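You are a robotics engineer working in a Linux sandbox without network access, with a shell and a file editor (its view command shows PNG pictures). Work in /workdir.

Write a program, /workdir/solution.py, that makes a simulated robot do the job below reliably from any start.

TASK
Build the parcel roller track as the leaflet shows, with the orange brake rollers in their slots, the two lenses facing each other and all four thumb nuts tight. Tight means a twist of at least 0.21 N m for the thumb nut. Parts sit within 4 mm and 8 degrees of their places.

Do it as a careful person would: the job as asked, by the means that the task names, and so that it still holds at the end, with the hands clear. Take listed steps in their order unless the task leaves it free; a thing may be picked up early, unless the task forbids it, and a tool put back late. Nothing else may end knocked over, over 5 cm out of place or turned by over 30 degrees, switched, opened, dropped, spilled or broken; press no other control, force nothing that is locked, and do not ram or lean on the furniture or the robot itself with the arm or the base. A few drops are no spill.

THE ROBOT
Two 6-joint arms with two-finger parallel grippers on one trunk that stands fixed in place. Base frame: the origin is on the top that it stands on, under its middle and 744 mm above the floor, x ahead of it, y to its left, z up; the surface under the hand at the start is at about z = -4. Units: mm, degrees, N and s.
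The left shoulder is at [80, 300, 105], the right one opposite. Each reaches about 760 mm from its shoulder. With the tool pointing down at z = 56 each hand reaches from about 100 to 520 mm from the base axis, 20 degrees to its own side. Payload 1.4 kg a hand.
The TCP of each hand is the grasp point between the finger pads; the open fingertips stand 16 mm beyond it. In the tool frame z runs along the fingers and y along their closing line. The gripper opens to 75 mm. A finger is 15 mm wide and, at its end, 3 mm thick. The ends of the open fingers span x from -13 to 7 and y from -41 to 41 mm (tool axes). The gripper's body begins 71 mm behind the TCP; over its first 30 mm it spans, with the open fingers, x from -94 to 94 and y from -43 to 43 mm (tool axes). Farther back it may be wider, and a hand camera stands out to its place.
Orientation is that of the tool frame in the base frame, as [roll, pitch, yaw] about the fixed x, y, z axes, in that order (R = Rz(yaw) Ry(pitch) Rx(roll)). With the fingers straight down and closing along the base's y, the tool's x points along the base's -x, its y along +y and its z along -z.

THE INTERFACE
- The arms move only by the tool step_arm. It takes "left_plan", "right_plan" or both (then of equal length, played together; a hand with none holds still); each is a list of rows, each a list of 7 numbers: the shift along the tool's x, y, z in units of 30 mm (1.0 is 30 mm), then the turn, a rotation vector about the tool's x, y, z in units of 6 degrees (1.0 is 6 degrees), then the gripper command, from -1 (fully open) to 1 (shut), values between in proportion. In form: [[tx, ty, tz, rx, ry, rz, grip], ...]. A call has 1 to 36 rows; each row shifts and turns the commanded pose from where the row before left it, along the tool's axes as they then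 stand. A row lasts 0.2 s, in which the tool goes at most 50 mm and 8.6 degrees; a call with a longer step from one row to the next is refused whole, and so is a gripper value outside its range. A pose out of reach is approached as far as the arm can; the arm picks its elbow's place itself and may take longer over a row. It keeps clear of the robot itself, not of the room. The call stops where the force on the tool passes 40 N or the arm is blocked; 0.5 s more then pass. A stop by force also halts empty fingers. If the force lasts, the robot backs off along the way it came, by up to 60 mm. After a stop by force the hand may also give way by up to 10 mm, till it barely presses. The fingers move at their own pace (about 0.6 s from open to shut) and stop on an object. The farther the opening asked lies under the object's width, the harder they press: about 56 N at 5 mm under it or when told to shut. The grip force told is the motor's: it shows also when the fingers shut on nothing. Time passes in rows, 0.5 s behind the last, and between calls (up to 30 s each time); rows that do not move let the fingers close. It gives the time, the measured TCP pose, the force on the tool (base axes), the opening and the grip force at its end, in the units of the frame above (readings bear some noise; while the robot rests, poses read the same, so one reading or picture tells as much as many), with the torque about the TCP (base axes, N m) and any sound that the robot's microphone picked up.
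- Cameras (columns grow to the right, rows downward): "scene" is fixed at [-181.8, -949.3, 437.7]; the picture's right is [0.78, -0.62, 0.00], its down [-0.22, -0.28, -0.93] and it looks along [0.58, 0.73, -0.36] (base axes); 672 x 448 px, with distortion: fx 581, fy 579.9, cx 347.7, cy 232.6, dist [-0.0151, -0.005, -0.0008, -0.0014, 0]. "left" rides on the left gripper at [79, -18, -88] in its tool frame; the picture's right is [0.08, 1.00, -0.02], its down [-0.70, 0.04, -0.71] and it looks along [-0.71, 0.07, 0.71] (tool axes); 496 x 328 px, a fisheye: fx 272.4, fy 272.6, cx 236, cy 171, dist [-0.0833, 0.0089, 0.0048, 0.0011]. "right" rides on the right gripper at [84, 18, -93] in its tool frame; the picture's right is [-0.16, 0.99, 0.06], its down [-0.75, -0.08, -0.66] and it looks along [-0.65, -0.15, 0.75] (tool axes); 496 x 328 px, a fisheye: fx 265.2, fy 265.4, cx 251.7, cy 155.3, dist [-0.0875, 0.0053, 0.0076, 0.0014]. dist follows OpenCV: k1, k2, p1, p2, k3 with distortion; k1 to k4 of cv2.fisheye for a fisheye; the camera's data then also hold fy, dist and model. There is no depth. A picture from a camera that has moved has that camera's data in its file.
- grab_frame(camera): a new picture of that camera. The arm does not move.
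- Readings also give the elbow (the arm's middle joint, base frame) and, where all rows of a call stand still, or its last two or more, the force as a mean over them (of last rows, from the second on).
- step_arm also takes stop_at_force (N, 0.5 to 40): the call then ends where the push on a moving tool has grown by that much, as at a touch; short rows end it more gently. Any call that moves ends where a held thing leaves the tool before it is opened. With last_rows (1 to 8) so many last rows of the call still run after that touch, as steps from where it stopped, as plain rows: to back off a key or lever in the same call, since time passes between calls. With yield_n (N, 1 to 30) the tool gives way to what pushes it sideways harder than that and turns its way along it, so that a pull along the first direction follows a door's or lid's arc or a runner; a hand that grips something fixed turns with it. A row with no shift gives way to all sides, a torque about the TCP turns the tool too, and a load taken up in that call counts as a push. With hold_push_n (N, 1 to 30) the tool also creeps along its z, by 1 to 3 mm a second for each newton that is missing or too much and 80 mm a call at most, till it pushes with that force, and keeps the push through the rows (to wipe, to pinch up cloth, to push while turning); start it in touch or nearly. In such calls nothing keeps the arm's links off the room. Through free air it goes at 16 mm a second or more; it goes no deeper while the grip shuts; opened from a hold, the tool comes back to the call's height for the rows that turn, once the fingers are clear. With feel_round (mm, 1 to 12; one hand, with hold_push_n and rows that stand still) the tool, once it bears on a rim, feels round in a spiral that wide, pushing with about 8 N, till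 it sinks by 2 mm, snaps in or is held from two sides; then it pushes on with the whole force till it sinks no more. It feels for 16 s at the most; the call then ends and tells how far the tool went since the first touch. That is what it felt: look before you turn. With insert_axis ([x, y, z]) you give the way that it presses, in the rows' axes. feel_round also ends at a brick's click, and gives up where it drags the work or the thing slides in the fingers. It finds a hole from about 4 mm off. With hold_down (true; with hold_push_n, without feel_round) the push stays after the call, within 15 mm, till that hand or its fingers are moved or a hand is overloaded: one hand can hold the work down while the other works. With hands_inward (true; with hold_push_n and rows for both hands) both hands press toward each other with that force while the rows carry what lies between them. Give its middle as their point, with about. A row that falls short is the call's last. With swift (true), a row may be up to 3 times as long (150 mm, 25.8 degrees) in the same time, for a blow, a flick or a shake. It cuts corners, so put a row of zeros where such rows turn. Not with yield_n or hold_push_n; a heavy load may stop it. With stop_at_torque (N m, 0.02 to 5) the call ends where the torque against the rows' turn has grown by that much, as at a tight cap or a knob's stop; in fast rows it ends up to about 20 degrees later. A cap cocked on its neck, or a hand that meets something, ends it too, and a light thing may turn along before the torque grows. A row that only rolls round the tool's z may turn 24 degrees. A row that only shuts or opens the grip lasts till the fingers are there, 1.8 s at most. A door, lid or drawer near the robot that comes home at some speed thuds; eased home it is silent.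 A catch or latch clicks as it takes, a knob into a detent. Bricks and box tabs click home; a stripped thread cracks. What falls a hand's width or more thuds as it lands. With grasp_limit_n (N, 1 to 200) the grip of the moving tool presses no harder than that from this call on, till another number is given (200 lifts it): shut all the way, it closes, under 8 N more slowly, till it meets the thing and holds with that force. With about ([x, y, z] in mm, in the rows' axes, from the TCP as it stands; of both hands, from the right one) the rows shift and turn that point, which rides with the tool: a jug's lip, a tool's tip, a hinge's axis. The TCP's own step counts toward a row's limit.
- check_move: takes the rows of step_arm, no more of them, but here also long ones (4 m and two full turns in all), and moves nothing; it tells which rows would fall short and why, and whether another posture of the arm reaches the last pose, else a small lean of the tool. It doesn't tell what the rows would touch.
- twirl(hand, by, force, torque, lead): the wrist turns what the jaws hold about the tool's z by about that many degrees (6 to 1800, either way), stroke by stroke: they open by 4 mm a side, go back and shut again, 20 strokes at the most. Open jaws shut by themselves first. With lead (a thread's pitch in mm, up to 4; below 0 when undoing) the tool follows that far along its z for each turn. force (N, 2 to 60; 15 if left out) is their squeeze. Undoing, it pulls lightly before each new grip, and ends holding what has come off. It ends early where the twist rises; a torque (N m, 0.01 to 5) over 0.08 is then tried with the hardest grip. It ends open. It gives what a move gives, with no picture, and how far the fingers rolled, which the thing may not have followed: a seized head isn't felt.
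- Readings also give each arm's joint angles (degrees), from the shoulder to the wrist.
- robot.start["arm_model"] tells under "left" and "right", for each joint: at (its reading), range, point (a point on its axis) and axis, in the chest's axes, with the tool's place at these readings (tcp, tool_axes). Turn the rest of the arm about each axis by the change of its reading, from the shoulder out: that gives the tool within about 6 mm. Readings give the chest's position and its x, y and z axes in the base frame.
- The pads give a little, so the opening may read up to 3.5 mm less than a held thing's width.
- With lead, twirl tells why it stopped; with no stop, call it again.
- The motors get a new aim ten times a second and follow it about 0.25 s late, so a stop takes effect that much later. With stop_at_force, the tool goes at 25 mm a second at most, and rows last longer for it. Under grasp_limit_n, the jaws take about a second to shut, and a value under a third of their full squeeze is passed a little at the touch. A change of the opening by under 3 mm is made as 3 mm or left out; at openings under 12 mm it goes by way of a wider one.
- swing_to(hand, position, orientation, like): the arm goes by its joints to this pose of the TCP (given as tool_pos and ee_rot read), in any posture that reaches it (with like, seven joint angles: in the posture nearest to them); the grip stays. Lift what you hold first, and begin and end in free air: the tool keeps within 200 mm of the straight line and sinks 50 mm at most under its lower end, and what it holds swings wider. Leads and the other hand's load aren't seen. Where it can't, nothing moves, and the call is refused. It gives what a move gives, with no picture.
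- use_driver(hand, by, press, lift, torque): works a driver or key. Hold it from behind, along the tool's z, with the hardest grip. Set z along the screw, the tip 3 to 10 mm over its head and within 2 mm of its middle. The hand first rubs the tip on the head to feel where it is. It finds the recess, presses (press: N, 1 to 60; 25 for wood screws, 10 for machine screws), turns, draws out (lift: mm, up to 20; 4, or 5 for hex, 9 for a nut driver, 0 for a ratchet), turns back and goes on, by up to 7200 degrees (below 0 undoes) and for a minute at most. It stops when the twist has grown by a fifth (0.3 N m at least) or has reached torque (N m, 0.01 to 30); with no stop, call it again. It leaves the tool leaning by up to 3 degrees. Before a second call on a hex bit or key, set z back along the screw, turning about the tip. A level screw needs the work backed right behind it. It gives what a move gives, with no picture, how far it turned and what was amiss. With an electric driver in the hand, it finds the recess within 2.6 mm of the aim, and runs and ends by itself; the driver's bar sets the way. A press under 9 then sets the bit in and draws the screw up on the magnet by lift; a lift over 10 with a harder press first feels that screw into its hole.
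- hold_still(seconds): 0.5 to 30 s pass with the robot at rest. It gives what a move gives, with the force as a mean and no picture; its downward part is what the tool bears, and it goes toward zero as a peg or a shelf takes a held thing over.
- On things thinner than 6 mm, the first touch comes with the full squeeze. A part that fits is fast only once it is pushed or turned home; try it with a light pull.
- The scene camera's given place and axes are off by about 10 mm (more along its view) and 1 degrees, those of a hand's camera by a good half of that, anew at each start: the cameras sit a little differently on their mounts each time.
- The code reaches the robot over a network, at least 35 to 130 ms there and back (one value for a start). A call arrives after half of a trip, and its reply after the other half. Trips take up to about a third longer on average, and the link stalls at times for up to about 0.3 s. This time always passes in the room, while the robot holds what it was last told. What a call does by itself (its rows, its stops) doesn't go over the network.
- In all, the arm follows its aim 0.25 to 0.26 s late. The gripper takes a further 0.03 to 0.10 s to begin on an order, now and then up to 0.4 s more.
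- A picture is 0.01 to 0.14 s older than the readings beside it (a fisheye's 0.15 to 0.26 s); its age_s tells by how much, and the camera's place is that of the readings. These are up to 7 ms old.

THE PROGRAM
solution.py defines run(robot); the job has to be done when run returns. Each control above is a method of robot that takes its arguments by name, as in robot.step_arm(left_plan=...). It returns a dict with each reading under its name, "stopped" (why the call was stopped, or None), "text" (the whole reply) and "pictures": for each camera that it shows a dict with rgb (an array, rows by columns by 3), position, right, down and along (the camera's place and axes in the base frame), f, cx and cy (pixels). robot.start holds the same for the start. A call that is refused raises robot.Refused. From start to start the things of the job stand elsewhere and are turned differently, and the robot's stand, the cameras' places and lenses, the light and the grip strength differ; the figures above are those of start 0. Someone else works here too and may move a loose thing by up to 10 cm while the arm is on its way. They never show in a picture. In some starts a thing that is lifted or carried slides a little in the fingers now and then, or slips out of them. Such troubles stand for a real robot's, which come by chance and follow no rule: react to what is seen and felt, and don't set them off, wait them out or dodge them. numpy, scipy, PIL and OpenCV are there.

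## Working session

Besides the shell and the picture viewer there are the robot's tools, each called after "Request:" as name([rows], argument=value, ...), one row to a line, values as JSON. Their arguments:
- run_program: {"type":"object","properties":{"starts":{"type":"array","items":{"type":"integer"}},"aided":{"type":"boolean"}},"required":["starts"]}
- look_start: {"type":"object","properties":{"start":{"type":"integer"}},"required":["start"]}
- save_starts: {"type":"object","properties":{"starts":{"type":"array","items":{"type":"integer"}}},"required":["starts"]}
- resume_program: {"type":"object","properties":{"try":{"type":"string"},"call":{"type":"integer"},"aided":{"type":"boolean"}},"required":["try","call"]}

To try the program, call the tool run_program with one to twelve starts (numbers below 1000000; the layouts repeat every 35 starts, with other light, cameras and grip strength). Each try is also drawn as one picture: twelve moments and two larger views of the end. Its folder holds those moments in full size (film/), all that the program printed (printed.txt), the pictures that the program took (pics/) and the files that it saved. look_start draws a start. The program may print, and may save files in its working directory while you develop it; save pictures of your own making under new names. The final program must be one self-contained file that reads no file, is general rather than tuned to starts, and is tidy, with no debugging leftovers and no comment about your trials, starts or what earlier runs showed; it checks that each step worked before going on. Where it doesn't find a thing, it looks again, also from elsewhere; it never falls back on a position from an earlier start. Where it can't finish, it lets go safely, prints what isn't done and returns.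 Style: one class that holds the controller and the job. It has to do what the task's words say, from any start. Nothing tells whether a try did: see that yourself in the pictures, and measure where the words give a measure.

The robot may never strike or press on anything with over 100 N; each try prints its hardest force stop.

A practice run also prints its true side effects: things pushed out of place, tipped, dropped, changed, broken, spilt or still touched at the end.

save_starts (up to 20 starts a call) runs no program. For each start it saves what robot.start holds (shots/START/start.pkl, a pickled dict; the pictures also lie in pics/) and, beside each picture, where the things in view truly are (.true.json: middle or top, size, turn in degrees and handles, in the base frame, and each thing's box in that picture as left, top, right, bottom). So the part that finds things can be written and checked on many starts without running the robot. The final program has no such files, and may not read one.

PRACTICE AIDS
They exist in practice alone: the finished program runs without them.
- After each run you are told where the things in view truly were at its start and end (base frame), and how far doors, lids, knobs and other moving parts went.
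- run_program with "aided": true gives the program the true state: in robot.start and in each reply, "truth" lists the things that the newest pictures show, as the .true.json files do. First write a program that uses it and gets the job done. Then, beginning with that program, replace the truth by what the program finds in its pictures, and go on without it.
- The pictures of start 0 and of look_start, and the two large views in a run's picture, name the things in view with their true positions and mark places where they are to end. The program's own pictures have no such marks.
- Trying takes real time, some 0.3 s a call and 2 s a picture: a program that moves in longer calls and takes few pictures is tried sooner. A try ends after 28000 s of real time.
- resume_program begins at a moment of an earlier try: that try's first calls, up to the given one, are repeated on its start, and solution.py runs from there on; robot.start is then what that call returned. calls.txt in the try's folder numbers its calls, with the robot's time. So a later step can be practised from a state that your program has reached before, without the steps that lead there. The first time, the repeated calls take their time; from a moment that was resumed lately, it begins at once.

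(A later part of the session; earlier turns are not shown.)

```bash
cd /workdir; cat src/00_head.py src/05_init.py src/10_model.py
```

```text
"""Builds the parcel roller track with two soft arms and their hand cameras.

The program keeps one Kalman filter over the arms' calibration, the kit's size and every part's pose. Each picture
updates it by fitting the outlines of the parts' models to the edges seen. All moves are aimed in that estimate.
Lengths are in mm and angles in degrees.
"""
from contextlib import contextmanager, suppress
from functools import cache
from itertools import islice, product

import cv2
import numpy as np
from scipy.optimize import linear_sum_assignment
from scipy.spatial import ConvexHull
from scipy.spatial.transform import Rotation


class Record:
    """Named values."""

    def __init__(self, **values):
        vars(self).update(values)


HANDS = ("left", "right")
OTHER = {"left": "right", "right": "left"}
SIDE = {"left": 1, "right": -1}

# The arm: each joint's offset from the one before and its axis, then the TCP's offset from the last joint.
LINKS = np.array([[0, 0, 0], [20, 0, 105], [0, 0, 264], [-60, 0, 245], [0, 0, 74], [0, 0, 0]], float)
AXES = np.eye(3)[[2, 1, 1, 1, 0, 2]]
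TCP = np.array([44, 0, 166.3])
LIMITS = np.array([[-144, -80, 26, -85, -75, -115], [144, 112, 168, 85.5, 75, 115]])
WEIGHTS = [(1, 13.7, (0, 0, 130)), (2, 9.8, (-50, 0, 120)), (3, 4.9, (0, 0, 55)), (5, 9.8, (10, 0, 55))]
SAG = np.array([0, 0.045, 0.02, 0.42, 0.6, 0.85])  # degrees that a link droops under each N m
PLAY = np.array([0.22, 0.06, 0.04, 0.05, 0.10, 0.10])  # how far a link trails its motor
GIVE = np.degrees(1 / np.array([80, 80, 80, 10, 10, 10]))  # degrees that a motor yields to each N m
FRICTION = np.array([0.44, 0.36, 0.36, 0.76, 0.66, 0.82])  # how far an unloaded motor trails its command
DRAG = np.array([0, 0.12, 0.125, 0.4, 0.6, 0.6])  # how much farther under each N m
JERK = np.array([0.08, 0.18, 0.22, 0.16, 0.10, 0.14])  # by how much a joint that moves misses its aim
SLACK = np.array([0.10, 0.08, 0.08, 0.15, 0.15, 0.20])  # what the calibration leaves unexplained
REST = {hand: np.array([15.0 * SIDE[hand], -35, 75, 78, 0, 0]) for hand in HANDS}
# The left arm's postures for looking over the bench, with the camera on one side of the fingers and then on the other.
SWEEP = np.array([[swing, 0, 85, 77, 36 * way, -96 * way]
                  for way, swings in ((1, (-45, -20, 10, 35, 60)), (-1, (80, 50, 20, -10, -40, -65, -90))) for swing in swings])
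# Where on the base plate the left hand looks to calibrate itself, from how far, how steeply and toward which bearing.
CLOSE_VIEWS = ((0, 330, 55, -45), (-150, 200, 60, -60), (-260, 200, 80, 30), (-200, 170, 35, -20), (-100, 200, 85, 0))
FULL_OPENING = 75.0
PADS = np.array([0, 0, 10.0])  # the middle of what the fingertips touch, in the tool's frame
TILTS = np.r_[-54:-42:3, -42:42:6, 42:55:3]  # of the fingers against a part's upright
# A finger's cross sections: z, its thickness at the front, the x and thickness of its ridge, the x of its back edge.
FINGER = ((16, 2.5, 0, 2.7, -4.5), (0, 7, -5, 7.3, -16), (-20, 13.5, -15, 18, -40), (-40, 21, -27, 35, -71),
          (-56, 26, -35, 44, -90), (-80, 26, -35, 44, -90))
# Boxes round the arm, by the frame that they ride on: -1 is the foot, 0 to 5 the joints, 6 the tool.
HULL = {-1: [((-45, 55), (-42, 42), (0, 140)), ((-38, 38), (-102, 102), (0, 8))],
        1: [((-36, 36), (-42, 42), (-35, 300))],
        2: [((-92, -28), (-36, 36), (-10, 280))],
        3: [((-85, 30), (-32, 32), (0, 108))],
        6: [((-75, -13), (-31, 31), (-170, -100)), ((-94, 6), (-48, 48), (-100, -66))]}

# The kit at size 1, in the base plate's frame: x along the arrow, z up from the bench.
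KIT = Record(plate=12.0, stud_x=156.0, stud_y=69.0, stud_r=4.0, stud_top=81.0, thread=66.0, post_x=-185.0, post_y=69.0,
             post_w=5.0, post_top=62.0, pocket_x=186.0, pocket_top=32.0, pocket_in_x=5.8, pocket_in_y=51.8,
             pocket_out_x=8.8, pocket_out_y=54.6, tail=-80.2, neck=39.6, tip=80.8, shaft=7.3, barb=21.7,
             pitch=36.0, slot=4.15, slot_floor=21.0, chamfer=2.4, axis=38.0, hole=4.4, barrel=57.3, axle=3.2, lens_z=36.5, lens_r=8.3)
# How each part is held and put in: its width and the height of the grip on it, how far the fingertips reach beyond that,
# the grip's turns about z and shifts along x, the turns about z and about x that leave the part the same, how far it sinks
# onto its seat, and its weight in N.
FITS = {kind: Record(width=width, height=height, depth=depth, sides=sides, shifts=shifts, yaws=yaws, spins=spins, entry=entry,
                     weight=weight)
        for kinds, width, height, depth, sides, shifts, yaws, spins, entry, weight in (
            (["rail"], 18, 17, 12, [0], (0, -36, 36, -72, 72), (0, 180), [0], 69, 2.7),
            (["bar"], 18, 13, 6, [0], range(-90, 91, 30), (0, 180), [0], 35, 1.3),
            (["roller", "brake"], 28, 0, 6, [0], (0, -15, 15), (0, 180), (0, -10, 10, -20, 20), 22, 0.6),
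            (["nut"], 27.5, 11, 5, [0], [0], range(0, 360, 15), [0], 15, 0.1),
            (["sensor", "reflector"], 24, 36, 9, (0, 90, 180, 270), [0], [0], [0], 22, 0.3),
            (["stop"], 8, 60, 11, [0], (0, -20, 20), (0, 180), [0], 20, 0.7)) for kind in kinds}
# How each part shows from above: how many there are, the pictures' layer and the contrast that counts as faint in it, the
# heights at which it shows, how high its origin lies, half its length, and the turn after which it looks the same.
SIGNS = {kind: Record(count=count, layer=layer, faint=faint, levels=levels, lift=lift, reach=reach, period=period)
         for kind, count, layer, faint, levels, lift, reach, period in (
             ("base", 1, "yellow", 0.15, [12.05], 0, 82, 360),
             ("rail", 2, "bright", 0.08, [33], 0, 170, 180),
             ("bar", 2, "green", 0.12, [14], 0, 170, 180),
             ("roller", 6, "blue", 0.15, [25], 20.3, 60, 180),
             ("brake", 2, "orange", 0.25, [25], 20.3, 60, 180),
             ("sensor", 1, "yellow", 0.2, [8, 44], 0, 17, 90),
             ("reflector", 1, "red", 0.2, [8, 46], 0, 17, 90),
             ("stop", 1, "dark", 0.08, [32, 52, 72], 5.7, 50, 180),
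             ("nut", 4, "dark", 0.1, [13], 0, 14, 1))}
# A nut: how high over its seat the thread takes, its pitch, how far the fingers open round it, their squeeze in N while it
# runs down, and the twists in N m that the wrist reads, friction included, when it is snug and when it is tight.
NUT = Record(start=7.0, pitch=1.25, spare=16.0, squeeze=12, snug=0.25, tight=0.55)
RACKS = {"roller": (44, 24, 9), "brake": (44, 24, 9), "stop": (33, 24, 27)}  # half length, half width and height
BEAMS, BLOCKS = ("rail", "bar"), ("sensor", "reflector")
# The leaflet at width 1: its height, its lean, and the middle and the scale of its view from above.
LEAFLET = Record(height=0.722, lean=30.0, plan=(0, -0.315, 0.116), scale=0.000728)
CREASE = 0.75  # the cosine under which two faces meet in an edge that shows
CELL = 2.5  # of the maps of the bench
MIDDLE, BENCH = ((60, 540), (-400, 440)), ((-150, 850), (-900, 850))
HUES = {"red": (0, 15), "orange": (23, 17), "yellow": (50, 20), "green": (125, 55), "blue": (218, 30)}  # middle and spread
SHADES = {"hole": 0.1, "dark": 0.65, "plate": 0.7, "bench": 1.0, "rail": 1.5, "steel": 1.6, "shank": 0.8, "white": 2.0,
          "red": 0.7, "orange": 0.9, "yellow": 1.3, "green": 0.6, "blue": 0.8, "wood": 0.6, "arm": 0.4}
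CLEAREST_FIRST = ["base", "roller", "bar", "brake", "sensor", "reflector", "rail", "stop", "nut"]
TONES = list(HUES) + [tone for tone in SHADES if tone not in HUES]


def rot(vector):
    return cv2.Rodrigues(np.radians(np.asarray(vector, float)))[0]


def rotvec(matrix):
    return Rotation.from_matrix(matrix).as_rotvec(degrees=True)


def pose(place=(0, 0, 0), turn=None):
    result = np.eye(4)
    result[:3, 3] = place
    if turn is not None:
        result[:3, :3] = turn
    return result


def nudge(delta):
    return pose(delta[:3], rot(delta[3:6]))


def inverse(frame):
    return pose(-frame[:3, :3].T @ frame[:3, 3], frame[:3, :3].T)


def apply(frame, points):
    shift = frame[:3, 3] if frame.ndim == 2 else frame[:, None, :3, 3]
    return np.asarray(points, float) @ frame[..., :3, :3].swapaxes(-1, -2) + shift


def unit(vectors):
    return vectors / (np.linalg.norm(vectors, axis=-1, keepdims=True) + 1e-12)


def wrap(angle, period=360.0):
    return (angle + period / 2) % period - period / 2


def yaw_of(frame):
    return np.degrees(np.arctan2(frame[1, 0], frame[0, 0]))


def adjoint(frame):
    """Takes a small shift and turn along a frame's own axes to the same motion in the axes that it is given in."""
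    turn, (x, y, z) = frame[:3, :3], np.radians(frame[:3, 3])
    result = np.zeros((6, 6))
    result[:3, :3] = result[3:, 3:] = turn
    result[:3, 3:] = np.array([[0, -z, y], [z, 0, -x], [-y, x, 0]]) @ turn
    return result


def box(xs, ys, zs):
    return np.array(list(product(xs, ys, zs)), float)


def can(radius, ends, at=(0, 0, 0), axis=2, sides=20):
    angles = np.arange(sides) * 2 * np.pi / sides
    radius *= 1 + (np.pi / sides) ** 2 / 4
    points = [(radius * np.cos(angle), radius * np.sin(angle), end) for end in ends for angle in angles]
    return np.roll(points, axis + 1, axis=1) + at


def mesh(solids):
    """Faces and edges of a shape made of convex solids, each given as (tone, corner points)."""
    planes, owners, edges, first = [], [], [], 0
    for number, (_, points) in enumerate(solids):
        hull = ConvexHull(points)
        _, keep, face = np.unique(hull.equations.round(4) + 0.0, axis=0, return_index=True, return_inverse=True)
        face = face.ravel() + len(planes)
        for own, (corners, neighbours) in enumerate(zip(hull.simplices + first, hull.neighbors)):
            edges += [(corners[k - 2], corners[k - 1], face[own], face[other])
                      for k, other in enumerate(neighbours) if face[own] < face[other]]
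        planes += list(hull.equations[keep])
        owners += [number] * len(keep)
        first += len(points)
    planes, owners, edges = np.array(planes), np.array(owners), np.array(edges)
    corners = np.vstack([points for _, points in solids])
    return Record(corners=corners, planes=planes, owners=owners, edges=edges,
                  starts=np.searchsorted(owners, np.arange(len(solids))),
                  tones=np.array([TONES.index(tone) for tone, _ in solids])[owners],
                  sharp=(planes[edges[:, 2], :3] * planes[edges[:, 3], :3]).sum(1) < CREASE,
                  low=corners.min(0), high=corners.max(0))


def lattice(low, high, step):
    return box(*(np.linspace(a, b, int((b - a) / step) + 2) for a, b in zip(low, high)))


def distance_to(shape, points):
    """How far points lie outside a shape at the least; negative inside."""
    flat, least = points.reshape(-1, 3).T, np.inf
    for planes in np.split(shape.planes, shape.starts[1:]):
        least = np.minimum(least, (planes[:, :3] @ flat + planes[:, 3:]).max(0))
    return least.reshape(points.shape[:-1])


def finger_sections(opening):
    """The corners of both fingers' cross sections from tip to root, in the tool's frame."""
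    return np.array([[[(x, side * (opening / 2 + y), z) for x, y in ((7.5, 0), (7.5, front), (ridge, thick), (back, 2), (back, 0))]
                      for z, front, ridge, thick, back in FINGER] for side in (-1, 1)])


@cache
def finger_mesh(opening):
    return mesh([("arm", part.reshape(-1, 3)) for finger in finger_sections(opening) for part in (finger[:3], finger[2:])])


def kit_solids(k=KIT):
    """The parts' shapes at size 1. Their origins lie in the middle of the underside, a roller's on its axis."""
    skin = 0.1
    base = [("plate", box((-200, 200), (-90, 90), (0, k.plate))),
            ("yellow", box((k.tail, k.neck), (-k.shaft, k.shaft), (k.plate, k.plate + skin))),
            ("yellow", np.vstack([box([k.neck], (-k.barb, k.barb), (k.plate, k.plate + skin)),
                                  box([k.tip], [0], (k.plate, k.plate + skin))])),
            ("plate", box((k.pocket_x - k.pocket_out_x, k.pocket_x + k.pocket_out_x),
                          (-k.pocket_out_y, k.pocket_out_y), (k.plate, k.pocket_top))),
            ("hole", box((k.pocket_x - k.pocket_in_x, k.pocket_x + k.pocket_in_x),
                         (-k.pocket_in_y, k.pocket_in_y), (k.pocket_top, k.pocket_top + skin)))]
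    for x, y in product((-k.stud_x, k.stud_x), (-k.stud_y, k.stud_y)):
        base += [("shank", can(k.stud_r, (k.plate, k.thread), (x, y, 0), sides=12)),
                 ("steel", np.vstack([can(k.stud_r, (k.thread, k.stud_top - 1.5), (x, y, 0), sides=12),
                                      can(k.stud_r - 1, [k.stud_top], (x, y, 0), sides=12)]))]
    for tone, y in (("red", k.post_y), ("yellow", -k.post_y)):
        wide, narrow = (-k.post_w, k.post_w), (1.2 - k.post_w, k.post_w - 1.2)
        base.append((tone, np.vstack([box(wide, wide, (k.plate, k.post_top - 3)),
                                      box(narrow, narrow, [k.post_top])]) + (k.post_x, y, 0)))
    slots = (np.arange(8) - 3.5) * k.pitch
    rail = [("rail", box((-170, 170), (-9, 9), (0, k.slot_floor)))]
    for span in np.column_stack([[-170, *slots + k.slot], [*slots - k.slot, 170]]):
        crown = span + k.chamfer * np.array([1, -1]) * (np.abs(span) < 170)
        rail.append(("rail", np.vstack([box(span, (-9, 9), (k.slot_floor, 34 - k.chamfer)), box(crown, (-9, 9), [34])])))

    def holes(top):
        return [("hole", can(k.hole, (top, top + skin), (x, 0, 0), sides=12)) for x in (-k.stud_x, k.stud_x)]

    def roller(tone):
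        return [(tone, can(14, (-k.barrel, k.barrel), axis=0, sides=28)), ("steel", can(k.axle, (-76, 76), axis=0, sides=12))]

    def block(tone, lens):
        return [(tone, box((-12, 12), (-12, 12), (0, 50))), (lens, can(k.lens_r, (12, 12.5), (0, 0, k.lens_z), axis=0))]

    return {"base": base, "rail": rail + holes(34), "bar": [("green", box((-170, 170), (-9, 9), (0, 20)))] + holes(20),
            "roller": roller("blue"), "brake": roller("orange"),
            "nut": [("dark", can(13.65, (4, 16), sides=24)), ("hole", can(4.15, (16, 16 + skin), sides=12)),
                    ("shank", can(7.5, (0, 4), sides=12))],
            "stop": [("dark", box((-50, 50), (-4, 4), (0, 75)))],
            "sensor": block("yellow", "hole"), "reflector": block("red", "white")}


class Trouble(Exception):
    """A step did not work."""


class Job:
    def __init__(self, robot):
        self.robot, self.random = robot, np.random.default_rng(0)
        self.meshes = {kind: mesh(solids) for kind, solids in kit_solids().items()}
        self.mean, self.cov = np.zeros(0), np.zeros((0, 0))
        self.unknowns([0.05, 5], [1, -5])
        self.base, self.parts, self.furniture, self.arm = None, [], [], {}
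        self.steps, self.snags, self.extent, self.last_seen, self.reply = [], [], None, {}, robot.start
        for hand in HANDS:
            tool = self.tool_reading(robot.start, hand)
            arm = self.arm[hand] = Record(foot=np.array([60.0, 300 * SIDE[hand], 0]), aim=tool, grip=-1.0, held=None,
                                          width=FULL_OPENING, play=np.zeros(6), trim=np.zeros((2, 6)))
            arm.joints = self.joints_for(hand, tool)
            arm.offsets, arm.slack = self.unknowns([0.7, 0.7, 0.7, 2.5, 2, 2.5]), self.unknowns(SLACK)
            arm.bias = self.unknowns(np.zeros(6))
            arm.stand = self.unknowns([12, 4, 3, 0.25, 0.3, 0], [0, 0, 0, 0, -1.1, 0])
            mount = inverse(tool) @ self.camera_pose(robot.start["pictures"][hand])
            arm.camera = self.new_thing("camera", hand, mount, [5, 4, 7, 0.5, 0.6, 0.4])
            arm.fingers = Record(kind="arm", parent=hand)
            arm.hull = {link: Record(kind="arm", parent=hand, mesh=mesh([("arm", box(*span)) for span in spans]))
                        for link, spans in HULL.items()}
            arm.hull[7] = Record(kind="arm", parent=hand, mesh=mesh([("arm", self.camera_points(mount))]))
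            self.read(hand, tool)
            frame, slopes = self.tool_frame(hand)
            self.observe(adjoint(pose(-frame[:3, 3]))[:2] @ slopes, (tool - frame)[:2, 3], [3, 3])

    # ---- Kinematics

    def links(self, hand, joints):
        """The frames of the six joints and of the tool, for one set of joint angles or many."""
        frames = [pose(self.arm[hand].foot)]
        for offset, axis, angle in zip(LINKS, AXES, np.radians(joints).T[..., None, None]):
            cross = np.zeros((4, 4))
            cross[:3, :3] = np.cross(np.eye(3), axis)
            frames.append(frames[-1] @ (pose(offset) + np.sin(angle) * cross + (1 - np.cos(angle)) * (cross @ cross)))
        return frames[1:] + [frames[-1] @ pose(TCP)]

    def joints_for(self, hand, tools):
        """Joint angles for one tool pose or many; NaN where it is out of reach."""
        turn = tools[..., :3, :3]
        wrist = tools[..., :3, 3] - turn @ TCP - self.arm[hand].foot
        swing = np.arctan2(wrist[..., 1], wrist[..., 0])
        cos, sin = np.cos(swing)[..., None], np.sin(swing)[..., None]
        outward, across = cos * turn[..., 0, :] + sin * turn[..., 1, :], cos * turn[..., 1, :] - sin * turn[..., 0, :]
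        pitch = np.arctan2(outward[..., 2], turn[..., 2, 2]) % (2 * np.pi)
        out = np.hypot(wrist[..., 0], wrist[..., 1]) - LINKS[1, 0] - LINKS[4, 2] * np.sin(pitch)
        up = wrist[..., 2] - LINKS[1, 2] - LINKS[4, 2] * np.cos(pitch)
        upper, fore = np.linalg.norm(LINKS[2:4], axis=1)
        cosine = (out ** 2 + up ** 2 - upper ** 2 - fore ** 2) / (2 * upper * fore)
        bend = np.arccos(np.where(np.abs(cosine) < 1, cosine, np.nan))
        shoulder = np.arctan2(out, up) - np.arctan2(fore * np.sin(bend), upper + fore * np.cos(bend))
        elbow = bend - np.arctan2(LINKS[3, 0], LINKS[3, 2])
        return np.degrees(np.stack([swing, shoulder, elbow, pitch - shoulder - elbow,
                                    -np.arcsin(np.clip(across[..., 2], -1, 1)),
                                    np.arctan2(across[..., 0], across[..., 1])], -1))

    def torques(self, hand, joints, weights):
        """What the joints bear in N m under weights, each given as (link, N, place on the link)."""
        frames = np.array(self.links(hand, joints))
        axes, torques = np.einsum("kij,kj->ki", frames[:6, :3, :3], AXES), np.zeros(6)
        for link, weight, place in weights:
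            levers = apply(frames[link], place) - frames[:6, :3, 3]
            torques += weight / 1000 * np.cross(levers, axes)[:, 2] * (np.arange(6) <= link)
        return torques

    def stand(self, hand):
        """Takes the arm from where it is read to stand to where it truly stands."""
        arm = self.arm[hand]
        return pose(arm.foot) @ nudge(self.mean[arm.stand]) @ pose(-arm.foot)

    def posture(self, hand):
        """The true joint angles."""
        arm = self.arm[hand]
        return arm.joints + arm.sag - PLAY * arm.play + self.mean[arm.offsets] + self.mean[arm.slack]

    def posture_for(self, hand, tools):
        """The true joint angles for true tool poses; NaN where the arm can't take them."""
        joints = self.joints_for(hand, inverse(self.stand(hand)) @ tools)
        return np.where(self.leeway(hand, joints)[..., None] >= 0, joints, np.nan)

    def leeway(self, hand, joints):
        """How far true joint angles stay from the nearest limit."""
        offsets = self.mean[self.arm[hand].offsets]
        return np.minimum(joints - np.maximum(offsets, 0) - LIMITS[0], LIMITS[1] - joints + np.minimum(offsets, 0)).min(-1)

    def eased(self, hand, tools):
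        """Tool poses, leaned outward about the load or the fingertips as far as the wrist's limit requires."""
        arm, shape, tools = self.arm[hand], tools.shape, tools.reshape(-1, 4, 4).copy()
        point = arm.held.local[:3, 3] if arm.held else np.array([0, 0, FINGER[0][0]])
        pivots, most = apply(tools, [point])[:, 0], LIMITS[1, 3] + min(self.mean[arm.offsets][3], 0) - 1.5
        for _ in range(5):
            joints = np.nan_to_num(self.joints_for(hand, inverse(self.stand(hand)) @ tools))
            swing, lean = np.radians(joints[:, 0]), 0.7 * np.clip(joints[:, [3]] - most, 0, 7)
            turns = Rotation.from_rotvec(lean * np.column_stack([np.sin(swing), -np.cos(swing), 0 * swing]), degrees=True)
            tools[:, :3, :3] = turns.as_matrix() @ tools[:, :3, :3]
            tools[:, :3, 3] = pivots - tools[:, :3, :3] @ point
        return tools.reshape(shape)

    # ---- The estimate

    def unknowns(self, spreads, values=0.0):
        """Adds unknowns to the filter and returns where they stand in it."""
        first, count = len(self.mean), len(spreads)
        self.mean = np.append(self.mean, np.zeros(count) + values)
        self.cov = np.pad(self.cov, (0, count))
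        self.cov[first:, first:] = np.diag(np.square(spreads))
        return slice(first, first + count)

    def loosen(self, where, spreads, keep=1.0):
        """Keeps a share of what is known of some unknowns and adds doubt to them."""
        keep = np.zeros(len(spreads)) + keep
        self.mean[where] *= keep
        self.cov[where] *= keep[:, None]
        self.cov[:, where] *= keep
        self.cov[where, where] += np.diag(np.square(spreads))

    def observe(self, slopes, surplus, noise):
        """Updates the estimate by how far some measurements exceed what it foretold."""
        gain = self.cov @ slopes.T @ np.linalg.inv(slopes @ self.cov @ slopes.T + np.diag(np.square(noise)))
        self.mean, self.cov = self.mean + gain @ surplus, self.cov - gain @ slopes @ self.cov

    @property
    def size(self):
        return self.mean[0]

    @property
    def bench(self):
        return self.mean[1]

    def tool_frame(self, hand):
        """The tool's true pose and how it moves with each unknown."""
        arm, stand = self.arm[hand], self.stand(hand)
        frames = stand @ np.array(self.links(hand, self.posture(hand)))
        axes = np.einsum("kij,kj->ki", frames[:6, :3, :3], AXES)
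        slopes = np.zeros((6, len(self.mean)))
        slopes[:, arm.slack] = slopes[:, arm.offsets] = np.hstack([np.radians(np.cross(frames[:6, :3, 3], axes)), axes]).T
        slopes[:, arm.stand] = adjoint(stand @ pose(arm.foot))
        return frames[-1], slopes

    def frame(self, thing):
        """A thing's true pose and how it moves with each unknown. It rides on the bench, a hand or another part."""
        if thing.parent is None:
            below, slopes = pose((0, 0, self.bench)), np.zeros((6, len(self.mean)))
            slopes[2, 1] = 1
        elif thing.parent in HANDS:
            below, slopes = self.tool_frame(thing.parent)
        else:
            below, slopes = self.frame(thing.parent)
            slopes[:3, 0] += below[:3, :3] @ thing.local[:3, 3]
            below = below @ pose((self.size - 1) * thing.local[:3, 3])
        delta = self.mean[thing.delta]
        shifted = below @ thing.local @ pose(delta[:3])
        slopes[:, thing.delta] = adjoint(shifted)
        return shifted @ pose(turn=rot(delta[3:])), slopes

    def where(self, thing):
        return self.frame(thing)[0]

    def tool(self, hand):
        return self.tool_frame(hand)[0]

    def new_thing(self, kind, parent, local, spreads):
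        return Record(kind=kind, parent=parent, local=local, delta=self.unknowns(spreads), mesh=self.meshes.get(kind),
                      share=None, points=0, sides=np.zeros(4))

    def attach(self, thing, parent, local, spreads):
        thing.parent, thing.local = parent, local
        self.loosen(thing.delta, spreads, keep=0.0)

    def allow_slip(self, part, spreads):
        """Adds doubt to a held part's pose: shifts and turns between the pads, in the tool's axes."""
        root = adjoint(inverse(part.local) @ pose(PADS)) * spreads
        self.cov[part.delta, part.delta] += root @ root.T

    def doubt(self, part, amount):
        """Allows for a part having moved by about so many mm."""
        if part.parent in HANDS:
            self.allow_slip(part, np.minimum(amount, [50, 0.5, 50, 0.5, 50, 0.5]) * [1, 0.2, 1.3, 0.6, 2.2, 0.5])
        elif part.parent is None:
            self.loosen(part.delta, self.lying(part.kind, amount))
        else:
            self.loosen(part.delta, amount * np.append(np.full(4, 0.7), np.full(2, min(40 / SIGNS[part.kind].reach, 1))))

    def scale_of(self, thing):
        return self.size if thing.kind in self.meshes else 1.0
```

```bash
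cd /workdir; cat src/20_vision.py
```

```text
    # ---- Pictures

    @staticmethod
    def camera_pose(picture):
        axes = np.column_stack([picture["right"], picture["down"], picture["along"]])
        return pose(picture["position"], Rotation.from_matrix(axes).as_matrix())

    @staticmethod
    def lens_of(picture):
        angles = np.linspace(0, np.pi, 1000)
        powers = np.minimum(angles, 1.4)[:, None] ** np.array([2, 4, 6, 8])
        return Record(angles=angles, radii=angles * (1 + powers @ np.asarray(picture["dist"])[:4]),
                      focal=np.array([picture["f"], picture["fy"]]), centre=np.array([picture["cx"], picture["cy"]]))

    @staticmethod
    def project(lens, points):
        """Pixels of points given in the camera's frame."""
        off_axis = np.hypot(points[..., 0], points[..., 1]) + 1e-9
        radius = np.interp(np.arctan2(off_axis, points[..., 2]), lens.angles, lens.radii)
        return lens.centre + lens.focal * points[..., :2] * (radius / off_axis)[..., None]

    @staticmethod
    def rays(lens, pixels):
        flat = (pixels - lens.centre) / lens.focal
        angle = np.interp(np.linalg.norm(flat, axis=-1), lens.radii, lens.angles)[..., None]
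        return np.concatenate([unit(flat) * np.sin(angle), np.cos(angle)], -1)

    @staticmethod
    def sample(shot, layer, pixels):
        return cv2.remap(np.asarray(shot.layers[layer], np.float32), pixels.astype(np.float32), None, cv2.INTER_LINEAR)

    def develop(self, hand, picture):
        """Balances a picture's colours and maps how well each pixel fits each of the kit's colours."""
        raw = picture["rgb"].astype(np.float32)
        lens = self.lens_of(picture)
        rows, columns = np.indices(raw.shape[:2])
        radius = np.hypot(columns - lens.centre[0], rows - lens.centre[1]).astype(int)
        ring = np.bincount(radius.ravel(), raw.mean(2).ravel()) / np.maximum(np.bincount(radius.ravel()), 1)
        valid = radius < np.flatnonzero(ring > 14).max() - 3
        valid[[0, -1]] = valid[:, [0, -1]] = False
        some = cv2.blur(raw, (3, 3))[valid][::23] + 1
        cast = np.median(some / some.mean(1, keepdims=True), 0)
        rgb = raw * (80 / cast / max(np.median(some.mean(1)), 25)).astype(np.float32)
        soft = cv2.GaussianBlur(rgb, (0, 0), 0.8)
        hue, saturation, value = cv2.split(cv2.cvtColor(soft, cv2.COLOR_RGB2HSV))
        chroma = saturation * value
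        purity = chroma / (value + 12)
        vivid, tinted = np.clip((purity - 0.2) / 0.16, 0, 1), np.clip((purity - 0.08) / 0.1, 0, 1)
        light = np.log(soft.mean(2) + 10)
        relief = np.clip(light - cv2.medianBlur((36 * light).astype(np.uint8), 71) / np.float32(36), -0.7, 0.7) * (1 - vivid)
        layers = dict(rgb=rgb, valid=valid, vivid=vivid, light=light, chroma=chroma, bright=relief, dark=-relief)
        for tone, (middle, width) in HUES.items():
            fit = np.clip(2.5 - 2.5 * np.abs(wrap(hue - middle)) / width, 0, 1)
            layers[tone] = vivid * fit * np.minimum(chroma / 70, 1)
            layers[tone, "tint"] = fit * (0.7 * tinted + 0.3 * vivid)
        return Record(hand=hand, lens=lens, shape=valid.shape, layers=layers, stance=self.stance())

    # ---- Fitting models to pictures

    def scenery(self):
        """Everything that is known, each with its pose."""
        things = [(part, self.where(part)) for part in self.parts]
        things += [(thing, pose([0, 0, self.bench])) for thing in self.furniture]
        for hand, arm in self.arm.items():
            frames = [*self.stand(hand) @ np.array(self.links(hand, self.posture(hand))), pose(arm.foot)]
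            things += [(arm.fingers, frames[6])] + [(body, frames[min(link, 6)]) for link, body in arm.hull.items()]
        return things

    def stage(self, shot):
        """Everything that may show in a picture, each with its pose in the camera's frame.

        A camera sees its own hand's load always the same way, and so always with the same error: the bias.
        """
        arm = self.arm[shot.hand]
        back = inverse(self.where(arm.camera))
        return [(thing, back @ frame @ nudge(self.mean[arm.bias]) if thing is arm.held else back @ frame)
                for thing, frame in self.scenery() if thing is not arm.hull[7]]

    def cast(self, stage, rays):
        """What each ray from the camera meets first: its distance, the thing, the face and the face's tone and normal."""
        hits = Record(depth=np.full(len(rays), np.inf), thing=np.full(len(rays), -1), face=np.zeros(len(rays), int),
                      tone=np.full(len(rays), TONES.index("bench")), normal=np.zeros((len(rays), 3)))
        for number, (thing, frame) in enumerate(stage):
            shape, scale = thing.mesh, self.scale_of(thing)
            eye, local = -frame[:3, 3] @ frame[:3, :3] / scale, rays @ frame[:3, :3] + 1e-9
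            low, high = (shape.low - eye) / local, (shape.high - eye) / local
            near = np.flatnonzero(np.maximum(np.minimum(low, high).max(1), 0) < np.maximum(low, high).min(1))
            if not len(near):
                continue
            rate = local[near] @ shape.planes[:, :3].T + 1e-12
            reach = -(shape.planes[:, :3] @ eye + shape.planes[:, 3]) / rate
            entries = np.where(rate < 0, reach, -np.inf)
            entry = np.maximum.reduceat(entries, shape.starts, axis=1)
            leave = np.minimum.reduceat(np.where(rate > 0, reach, np.inf), shape.starts, axis=1)
            entry = np.where((entry < leave) & (entry > 0), entry, np.inf)
            depth, solid = entry.min(1), entry.argmin(1)
            first = depth * scale < hits.depth[near]
            face, near = np.where(shape.owners == solid[:, None], entries, -np.inf).argmax(1)[first], near[first]
            hits.depth[near], hits.thing[near], hits.face[near] = depth[first] * scale, number, face
            hits.tone[near], hits.normal[near] = shape.tones[face], shape.planes[face, :3] @ frame[:3, :3].T
        return hits

    def outline(self, shot, thing, stage):
        """Points on the edges of a thing that should show in a picture, with what should lie on either side."""
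        number = [other is thing for other, _ in stage].index(True)
        frame, shape, scale, lens = stage[number][1], thing.mesh, self.scale_of(thing), shot.lens
        eye = -frame[:3, 3] @ frame[:3, :3] / scale
        facing = (shape.planes[:, :3] @ eye + shape.planes[:, 3] > 0)[shape.edges[:, 2:]]
        chosen = (facing[:, 0] != facing[:, 1]) | (facing.all(1) & shape.sharp)
        edges, crease = shape.edges[chosen], facing.all(1)[chosen]
        start, end = (apply(frame, shape.corners[edges[:, k]] * scale) for k in (0, 1))
        arcs = 2 * np.arcsin(np.linalg.norm(unit(start) - unit(end), axis=1) / 2) + 1e-9
        total = np.cumsum(arcs) * lens.focal[0]
        marks = np.arange(1, total[-1], np.clip(total[-1] / 350, 2.5, 5))
        which = np.searchsorted(total, marks)
        rest = (total[which] - marks) / lens.focal[0]
        pulls = np.sin([rest, arcs[which] - rest]) / np.linalg.norm([start[which], end[which]], axis=2)
        points = end[which] + (start - end)[which] * (pulls[0] / pulls.sum(0))[:, None]
        pixels = self.project(lens, points)
        shown = np.flatnonzero(self.sample(shot, "valid", pixels[None])[0] > 0.99) if len(pixels) else []
        if len(shown) < 8:
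            return None
        which, points, pixels = which[shown], points[shown], pixels[shown]
        along = unit(self.project(lens, points + 0.1 * unit(end - start)[which]) - pixels)
        normals = along[:, ::-1] * (1, -1)
        count, depth = len(points), np.linalg.norm(points, axis=1)
        hits = self.cast(stage, np.vstack([self.rays(lens, pixels - 1.8 * normals), self.rays(lens, pixels + 1.8 * normals),
                                           unit(points)]))
        depths, tones, faces = (array.reshape(3, count) for array in (hits.depth, hits.tone, hits.face))
        own = hits.thing.reshape(3, count) == number
        own &= shape.owners[np.where(own, faces, 0)] == shape.owners[edges[which, 2]]
        up = self.where(self.arm[shot.hand].camera)[2, :3]
        surface = np.where((hits.thing < 0)[:, None], up, hits.normal).reshape(3, count, 3)
        folded = (tones[0] == tones[1]) & ((surface[0] * surface[1]).sum(1) < CREASE)
        keep = (depths[2] > depth - 0.8) & (own | (depths > 0.95 * depth - 3))[:2].all(0) & own[:2].any(0)
        keep &= np.where(crease[which], folded & own[:2].all(0), (tones[0] != tones[1]) | folded)
        keep &= (tones[:2] != TONES.index("arm")).all(0)
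        if keep.sum() < 8:
            return None
        shade = np.log(np.array([SHADES[tone] for tone in TONES])[tones] * (0.7 + 0.3 * surface @ up))
        flip = ~own[0]
        sign = np.where(flip, -1, 1)
        return Record(frame=frame, points=points[keep], pixels=pixels[keep], normals=(normals * sign[:, None])[keep],
                      inner=np.where(flip, tones[1], tones[0])[keep], outer=np.where(flip, tones[0], tones[1])[keep],
                      contrast=((shade[0] - shade[1]) * sign)[keep], edges=edges[which][keep])

    def edge_scores(self, shot, line, pixels, gap):
        """How much the picture looks like the expected edges (rows) at trial places (columns), from 0 to 1."""
        inside, outside = pixels - gap * line.normals[:, None], pixels + gap * line.normals[:, None]
        step = self.sample(shot, "light", inside) - self.sample(shot, "light", outside)
        trust = np.clip(line.contrast / 0.6, -1, 1)[:, None]
        step = np.maximum(step * np.minimum(1, 1 + trust), -step * np.minimum(1, 1 - trust))
        scores = np.maximum(step ** 2 / (step ** 2 + 0.02), 0.7 * self.sample(shot, "vivid", outside))
        scores *= 1 - self.sample(shot, "vivid", inside)
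        for tone, name in enumerate(HUES):
            rows = np.flatnonzero(line.inner == tone)
            if len(rows):
                within, beyond = (self.sample(shot, (name, "tint"), at[rows]) for at in (inside, outside))
                strong, weak = (self.sample(shot, "chroma", at[rows]) for at in (inside, outside))
                change = step[rows] ** 2 + (0.4 * np.log((strong + 8) / (weak + 8))) ** 2
                fold = within * beyond * change / (change + 0.02)
                beyond *= np.clip(3 * weak / (strong + 1) - 1.3, 0, 1)
                scores[rows] = np.where((line.outer[rows] == tone)[:, None], fold, within * (1 - beyond))
        return scores * (self.sample(shot, "valid", outside) > 0.99)

    def pixel_slopes(self, shot, thing, line):
        """How each outline point moves in the picture with the thing's shift, turn (camera's axes) and size."""
        lever = line.points - line.frame[:3, 3]
        moves = np.concatenate([np.broadcast_to(np.eye(3), (len(lever), 3, 3)),
                                np.radians(np.cross(np.eye(3), line.points[:, None])),
                                lever[:, None] / self.size], 1)
        return (self.project(shot.lens, line.points[:, None] + 1e-3 * moves) - line.pixels[:, None]) / 1e-3

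    def seen_slopes(self, shot, thing):
        """How the thing's shift, turn and size as the camera sees them follow from the unknowns."""
        arm = self.arm[shot.hand]
        (camera, camera_slopes), (frame, slopes) = self.frame(arm.camera), self.frame(thing)
        slopes[:, arm.bias] = adjoint(frame) * (thing is arm.held)
        return np.vstack([adjoint(inverse(camera)) @ (slopes - camera_slopes), np.eye(1, len(self.mean))])

    def search(self, shot, line, slopes, root):
        """The likeliest of many trial poses, in units of the present doubt."""
        rows = np.unique(np.linspace(0, len(slopes) - 1, 130).astype(int))
        few = Record(**{name: getattr(line, name)[rows] for name in ("pixels", "normals", "inner", "outer", "contrast")})
        moves = np.einsum("nkc,kj->njc", slopes[rows], root)
        across = np.einsum("njc,nc->nj", moves, few.normals)
        spreads, ways = np.linalg.eigh(across.T @ across / len(rows))
        spreads = np.sqrt(np.maximum(spreads, 1e-9))
        trials = self.random.normal(size=(int(np.clip(150 * spreads[-1], 200, 1500)), 7)) * np.minimum(spreads, 1.3) @ ways.T
        trials[0] = 0
        for gap in np.clip(spreads[-1] * np.array([0.5, 0.3, 0.15, 0]), 2, 5):
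            scores = self.edge_scores(shot, few, few.pixels[:, None] + trials @ moves, gap).mean(0)
            best = trials[np.argsort(0.004 * (trials ** 2).sum(1) - scores)[:15]]
            jitter = self.random.normal(size=(240, 7)) * np.minimum(0.4 * gap / spreads, 0.4) @ ways.T
            trials = np.vstack([best, np.repeat(best, 16, 0) + jitter])
        return best[0]

    def edges_near(self, shot, line):
        """The picture's edges across each outline point: their offsets in pixels and how well they fit."""
        offsets = np.arange(-6, 6.1, 0.5)
        places = line.pixels[:, None] + offsets[:, None] * line.normals[:, None]
        along = line.normals[:, None, ::-1] * (1, -1)
        profile = sum(self.sample(shot, "rgb", places + shift * along) for shift in (-1, 0, 1)) / 3
        slope = np.linalg.norm(profile[:, 4:] + profile[:, 3:-1] - profile[:, 1:-3] - profile[:, :-4], axis=2)
        before, here, after = slope[:, :-2], slope[:, 1:-1], slope[:, 2:]
        peak = (here > before) & (here >= after)
        found = offsets[3:-3] + 0.25 * peak * (after - before) / np.maximum(2 * here - before - after, 1e-6)
        strongest = cv2.dilate(here, np.ones((1, 11), np.uint8)) + 1e-6
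        return found, self.edge_scores(shot, line, places[:, 3:-3], 2.0) * peak * (here / strongest) ** 2

    def match(self, shot, thing, need=0.3):
        """Fits one thing to a picture and updates the estimate. Returns the share of its outline that was found."""
        before = self.mean.copy()
        line = self.outline(shot, thing, self.stage(shot))
        if line is None:
            return None
        seen = self.seen_slopes(shot, thing)
        values, ways = np.linalg.eigh(seen @ self.cov @ seen.T)
        values = np.sqrt(np.maximum(values, 1e-12))
        root, gain = ways * values, self.cov @ seen.T @ (ways / values)
        slopes = self.pixel_slopes(shot, thing, line)
        guess, moved = np.zeros(10), 0.0
        if np.linalg.norm(np.einsum("nkc,nc->nk", slopes, line.normals) @ root, axis=1).mean() > 1.2:
            guess[:7], moved = self.search(shot, line, slopes, root), np.inf
        for _ in range(3):
            if moved:
                self.mean = before + gain @ guess[:7]
                line = self.outline(shot, thing, self.stage(shot))
                if line is None:
                    self.mean = before
                    return None
                slopes = self.pixel_slopes(shot, thing, line)
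            # The last three columns stand for blur that fattens or shifts the whole outline.
            rim = (line.inner != line.outer) * np.sign(line.contrast)
            design = np.column_stack([np.einsum("nkc,nc->nk", slopes, line.normals) @ root, 0.3 * rim, 0.15 * line.normals])
            found, fits = self.edges_near(shot, line)
            start = design[:, :7] @ guess[:7]
            found = found + start[:, None]
            noise = 0.6 ** 2 * max(1, len(found) / 70)
            for width in (2.5, 1.8, 1.3, 1.0, 0.8, 0.7, 0.7):
                votes = fits * np.exp(-0.5 * ((found - (design @ guess)[:, None]) / width) ** 2)
                support = votes.sum(1)
                weights = support ** 2 / (support ** 2 + 0.1) / noise
                information = design.T @ (design * weights[:, None]) + np.eye(10)
                guess = np.linalg.solve(information, design.T @ (weights * (votes * found).sum(1) / (support + 1e-9)))
            moved = np.abs(design[:, :7] @ guess[:7] - start).mean()
            if moved < 1.0:
                break
        share, thing.points = float(np.minimum(support * 1.5, 1).mean()), len(support)
        self.report(shot, thing, line, share, guess, support)  # DEV
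        if share < need or guess[:7] @ guess[:7] > 45:
            self.mean = before
            return 0.0
        self.mean = before + gain @ guess[:7]
        self.cov = self.cov - gain @ (np.eye(7) - np.linalg.inv(information)[:7, :7]) @ gain.T
        self.cov = (self.cov + self.cov.T) / 2
        if thing.kind in BLOCKS and share > 0.5:
            self.weigh_sides(shot, thing)
        return share

    def weigh_sides(self, shot, block):
        """Gathers evidence on which side of the sensor or the reflector bears the lens: there it lacks the body's colour."""
        stage, frame = self.stage(shot), inverse(self.where(self.arm[shot.hand].camera)) @ self.where(block)
        for side in range(4):
            face = frame @ pose(turn=rot([0, 0, 90 * side]))
            points = apply(face, self.size * box([12], (-2.5, 2.5), (KIT.lens_z - 2, KIT.lens_z + 2, 14, 20)))
            pixels, depths = self.project(shot.lens, points)[None], np.linalg.norm(points, axis=1)
            breadth = -unit(points[0]) @ face[:3, 0] * 2 * KIT.lens_r * shot.lens.focal[0] / depths[0]
            if self.sample(shot, "valid", pixels).min() > 0.99 and (self.cast(stage, unit(points)).depth > depths - 4).all():
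                lens, body = self.sample(shot, "chroma", pixels).reshape(2, 2, 2).mean((0, 2))
                block.sides[side] += np.clip(breadth / 5 - 0.8, 0, 2) * np.clip(2.6 - 4 * lens / (body + 1), -1, 1)

    def snap(self, hand):
        picture = self.robot.grab_frame(camera=hand)["pictures"][hand]
        self.read(hand, self.camera_pose(picture) @ inverse(self.arm[hand].camera.local))
        return self.develop(hand, picture)

    def rematch(self, shot, thing, amounts):
        """Fits a thing as if it had moved by each of some amounts. The farther off, the better it has to fit to be believed."""
        start, trials = (self.mean, self.cov), []
        corners = np.clip(box(*zip(thing.mesh.low, thing.mesh.high)), -50, 50)
        before = apply(self.where(thing), corners)
        for number, amount in enumerate(amounts):
            self.mean, self.cov = (array.copy() for array in start)
            self.doubt(thing, amount)
            share = self.match(shot, thing, need=0.4 if number else 0.3)
            moved = np.linalg.norm(apply(self.where(thing), corners) - before, axis=1).max()
            trials.append(((share or 0) - (number > 0) * min(0.07 + 0.012 * moved, 0.2), share, self.mean, self.cov))
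            if share is None or share > 0.85:
                break
        _, share, self.mean, self.cov = max(trials, key=lambda trial: trial[0])
        return share

    def look(self, hand, focus=None):
        """Takes a picture and fits all that is near to it. The hand's load and a part in focus may have moved a little."""
        shot = self.snap(hand)
        eye = self.where(self.arm[hand].camera)[:3, 3]
        for thing in sorted(self.parts, key=lambda thing: CLEAREST_FIRST.index(thing.kind)):
            if thing.parent == hand or thing is focus:
                thing.share = self.rematch(shot, thing, (0.25 * (thing.parent == hand), 2.5, 6))
            else:
                thing.share = self.match(shot, thing) if np.linalg.norm(self.where(thing)[:3, 3] - eye) < 450 else None
        return shot
```

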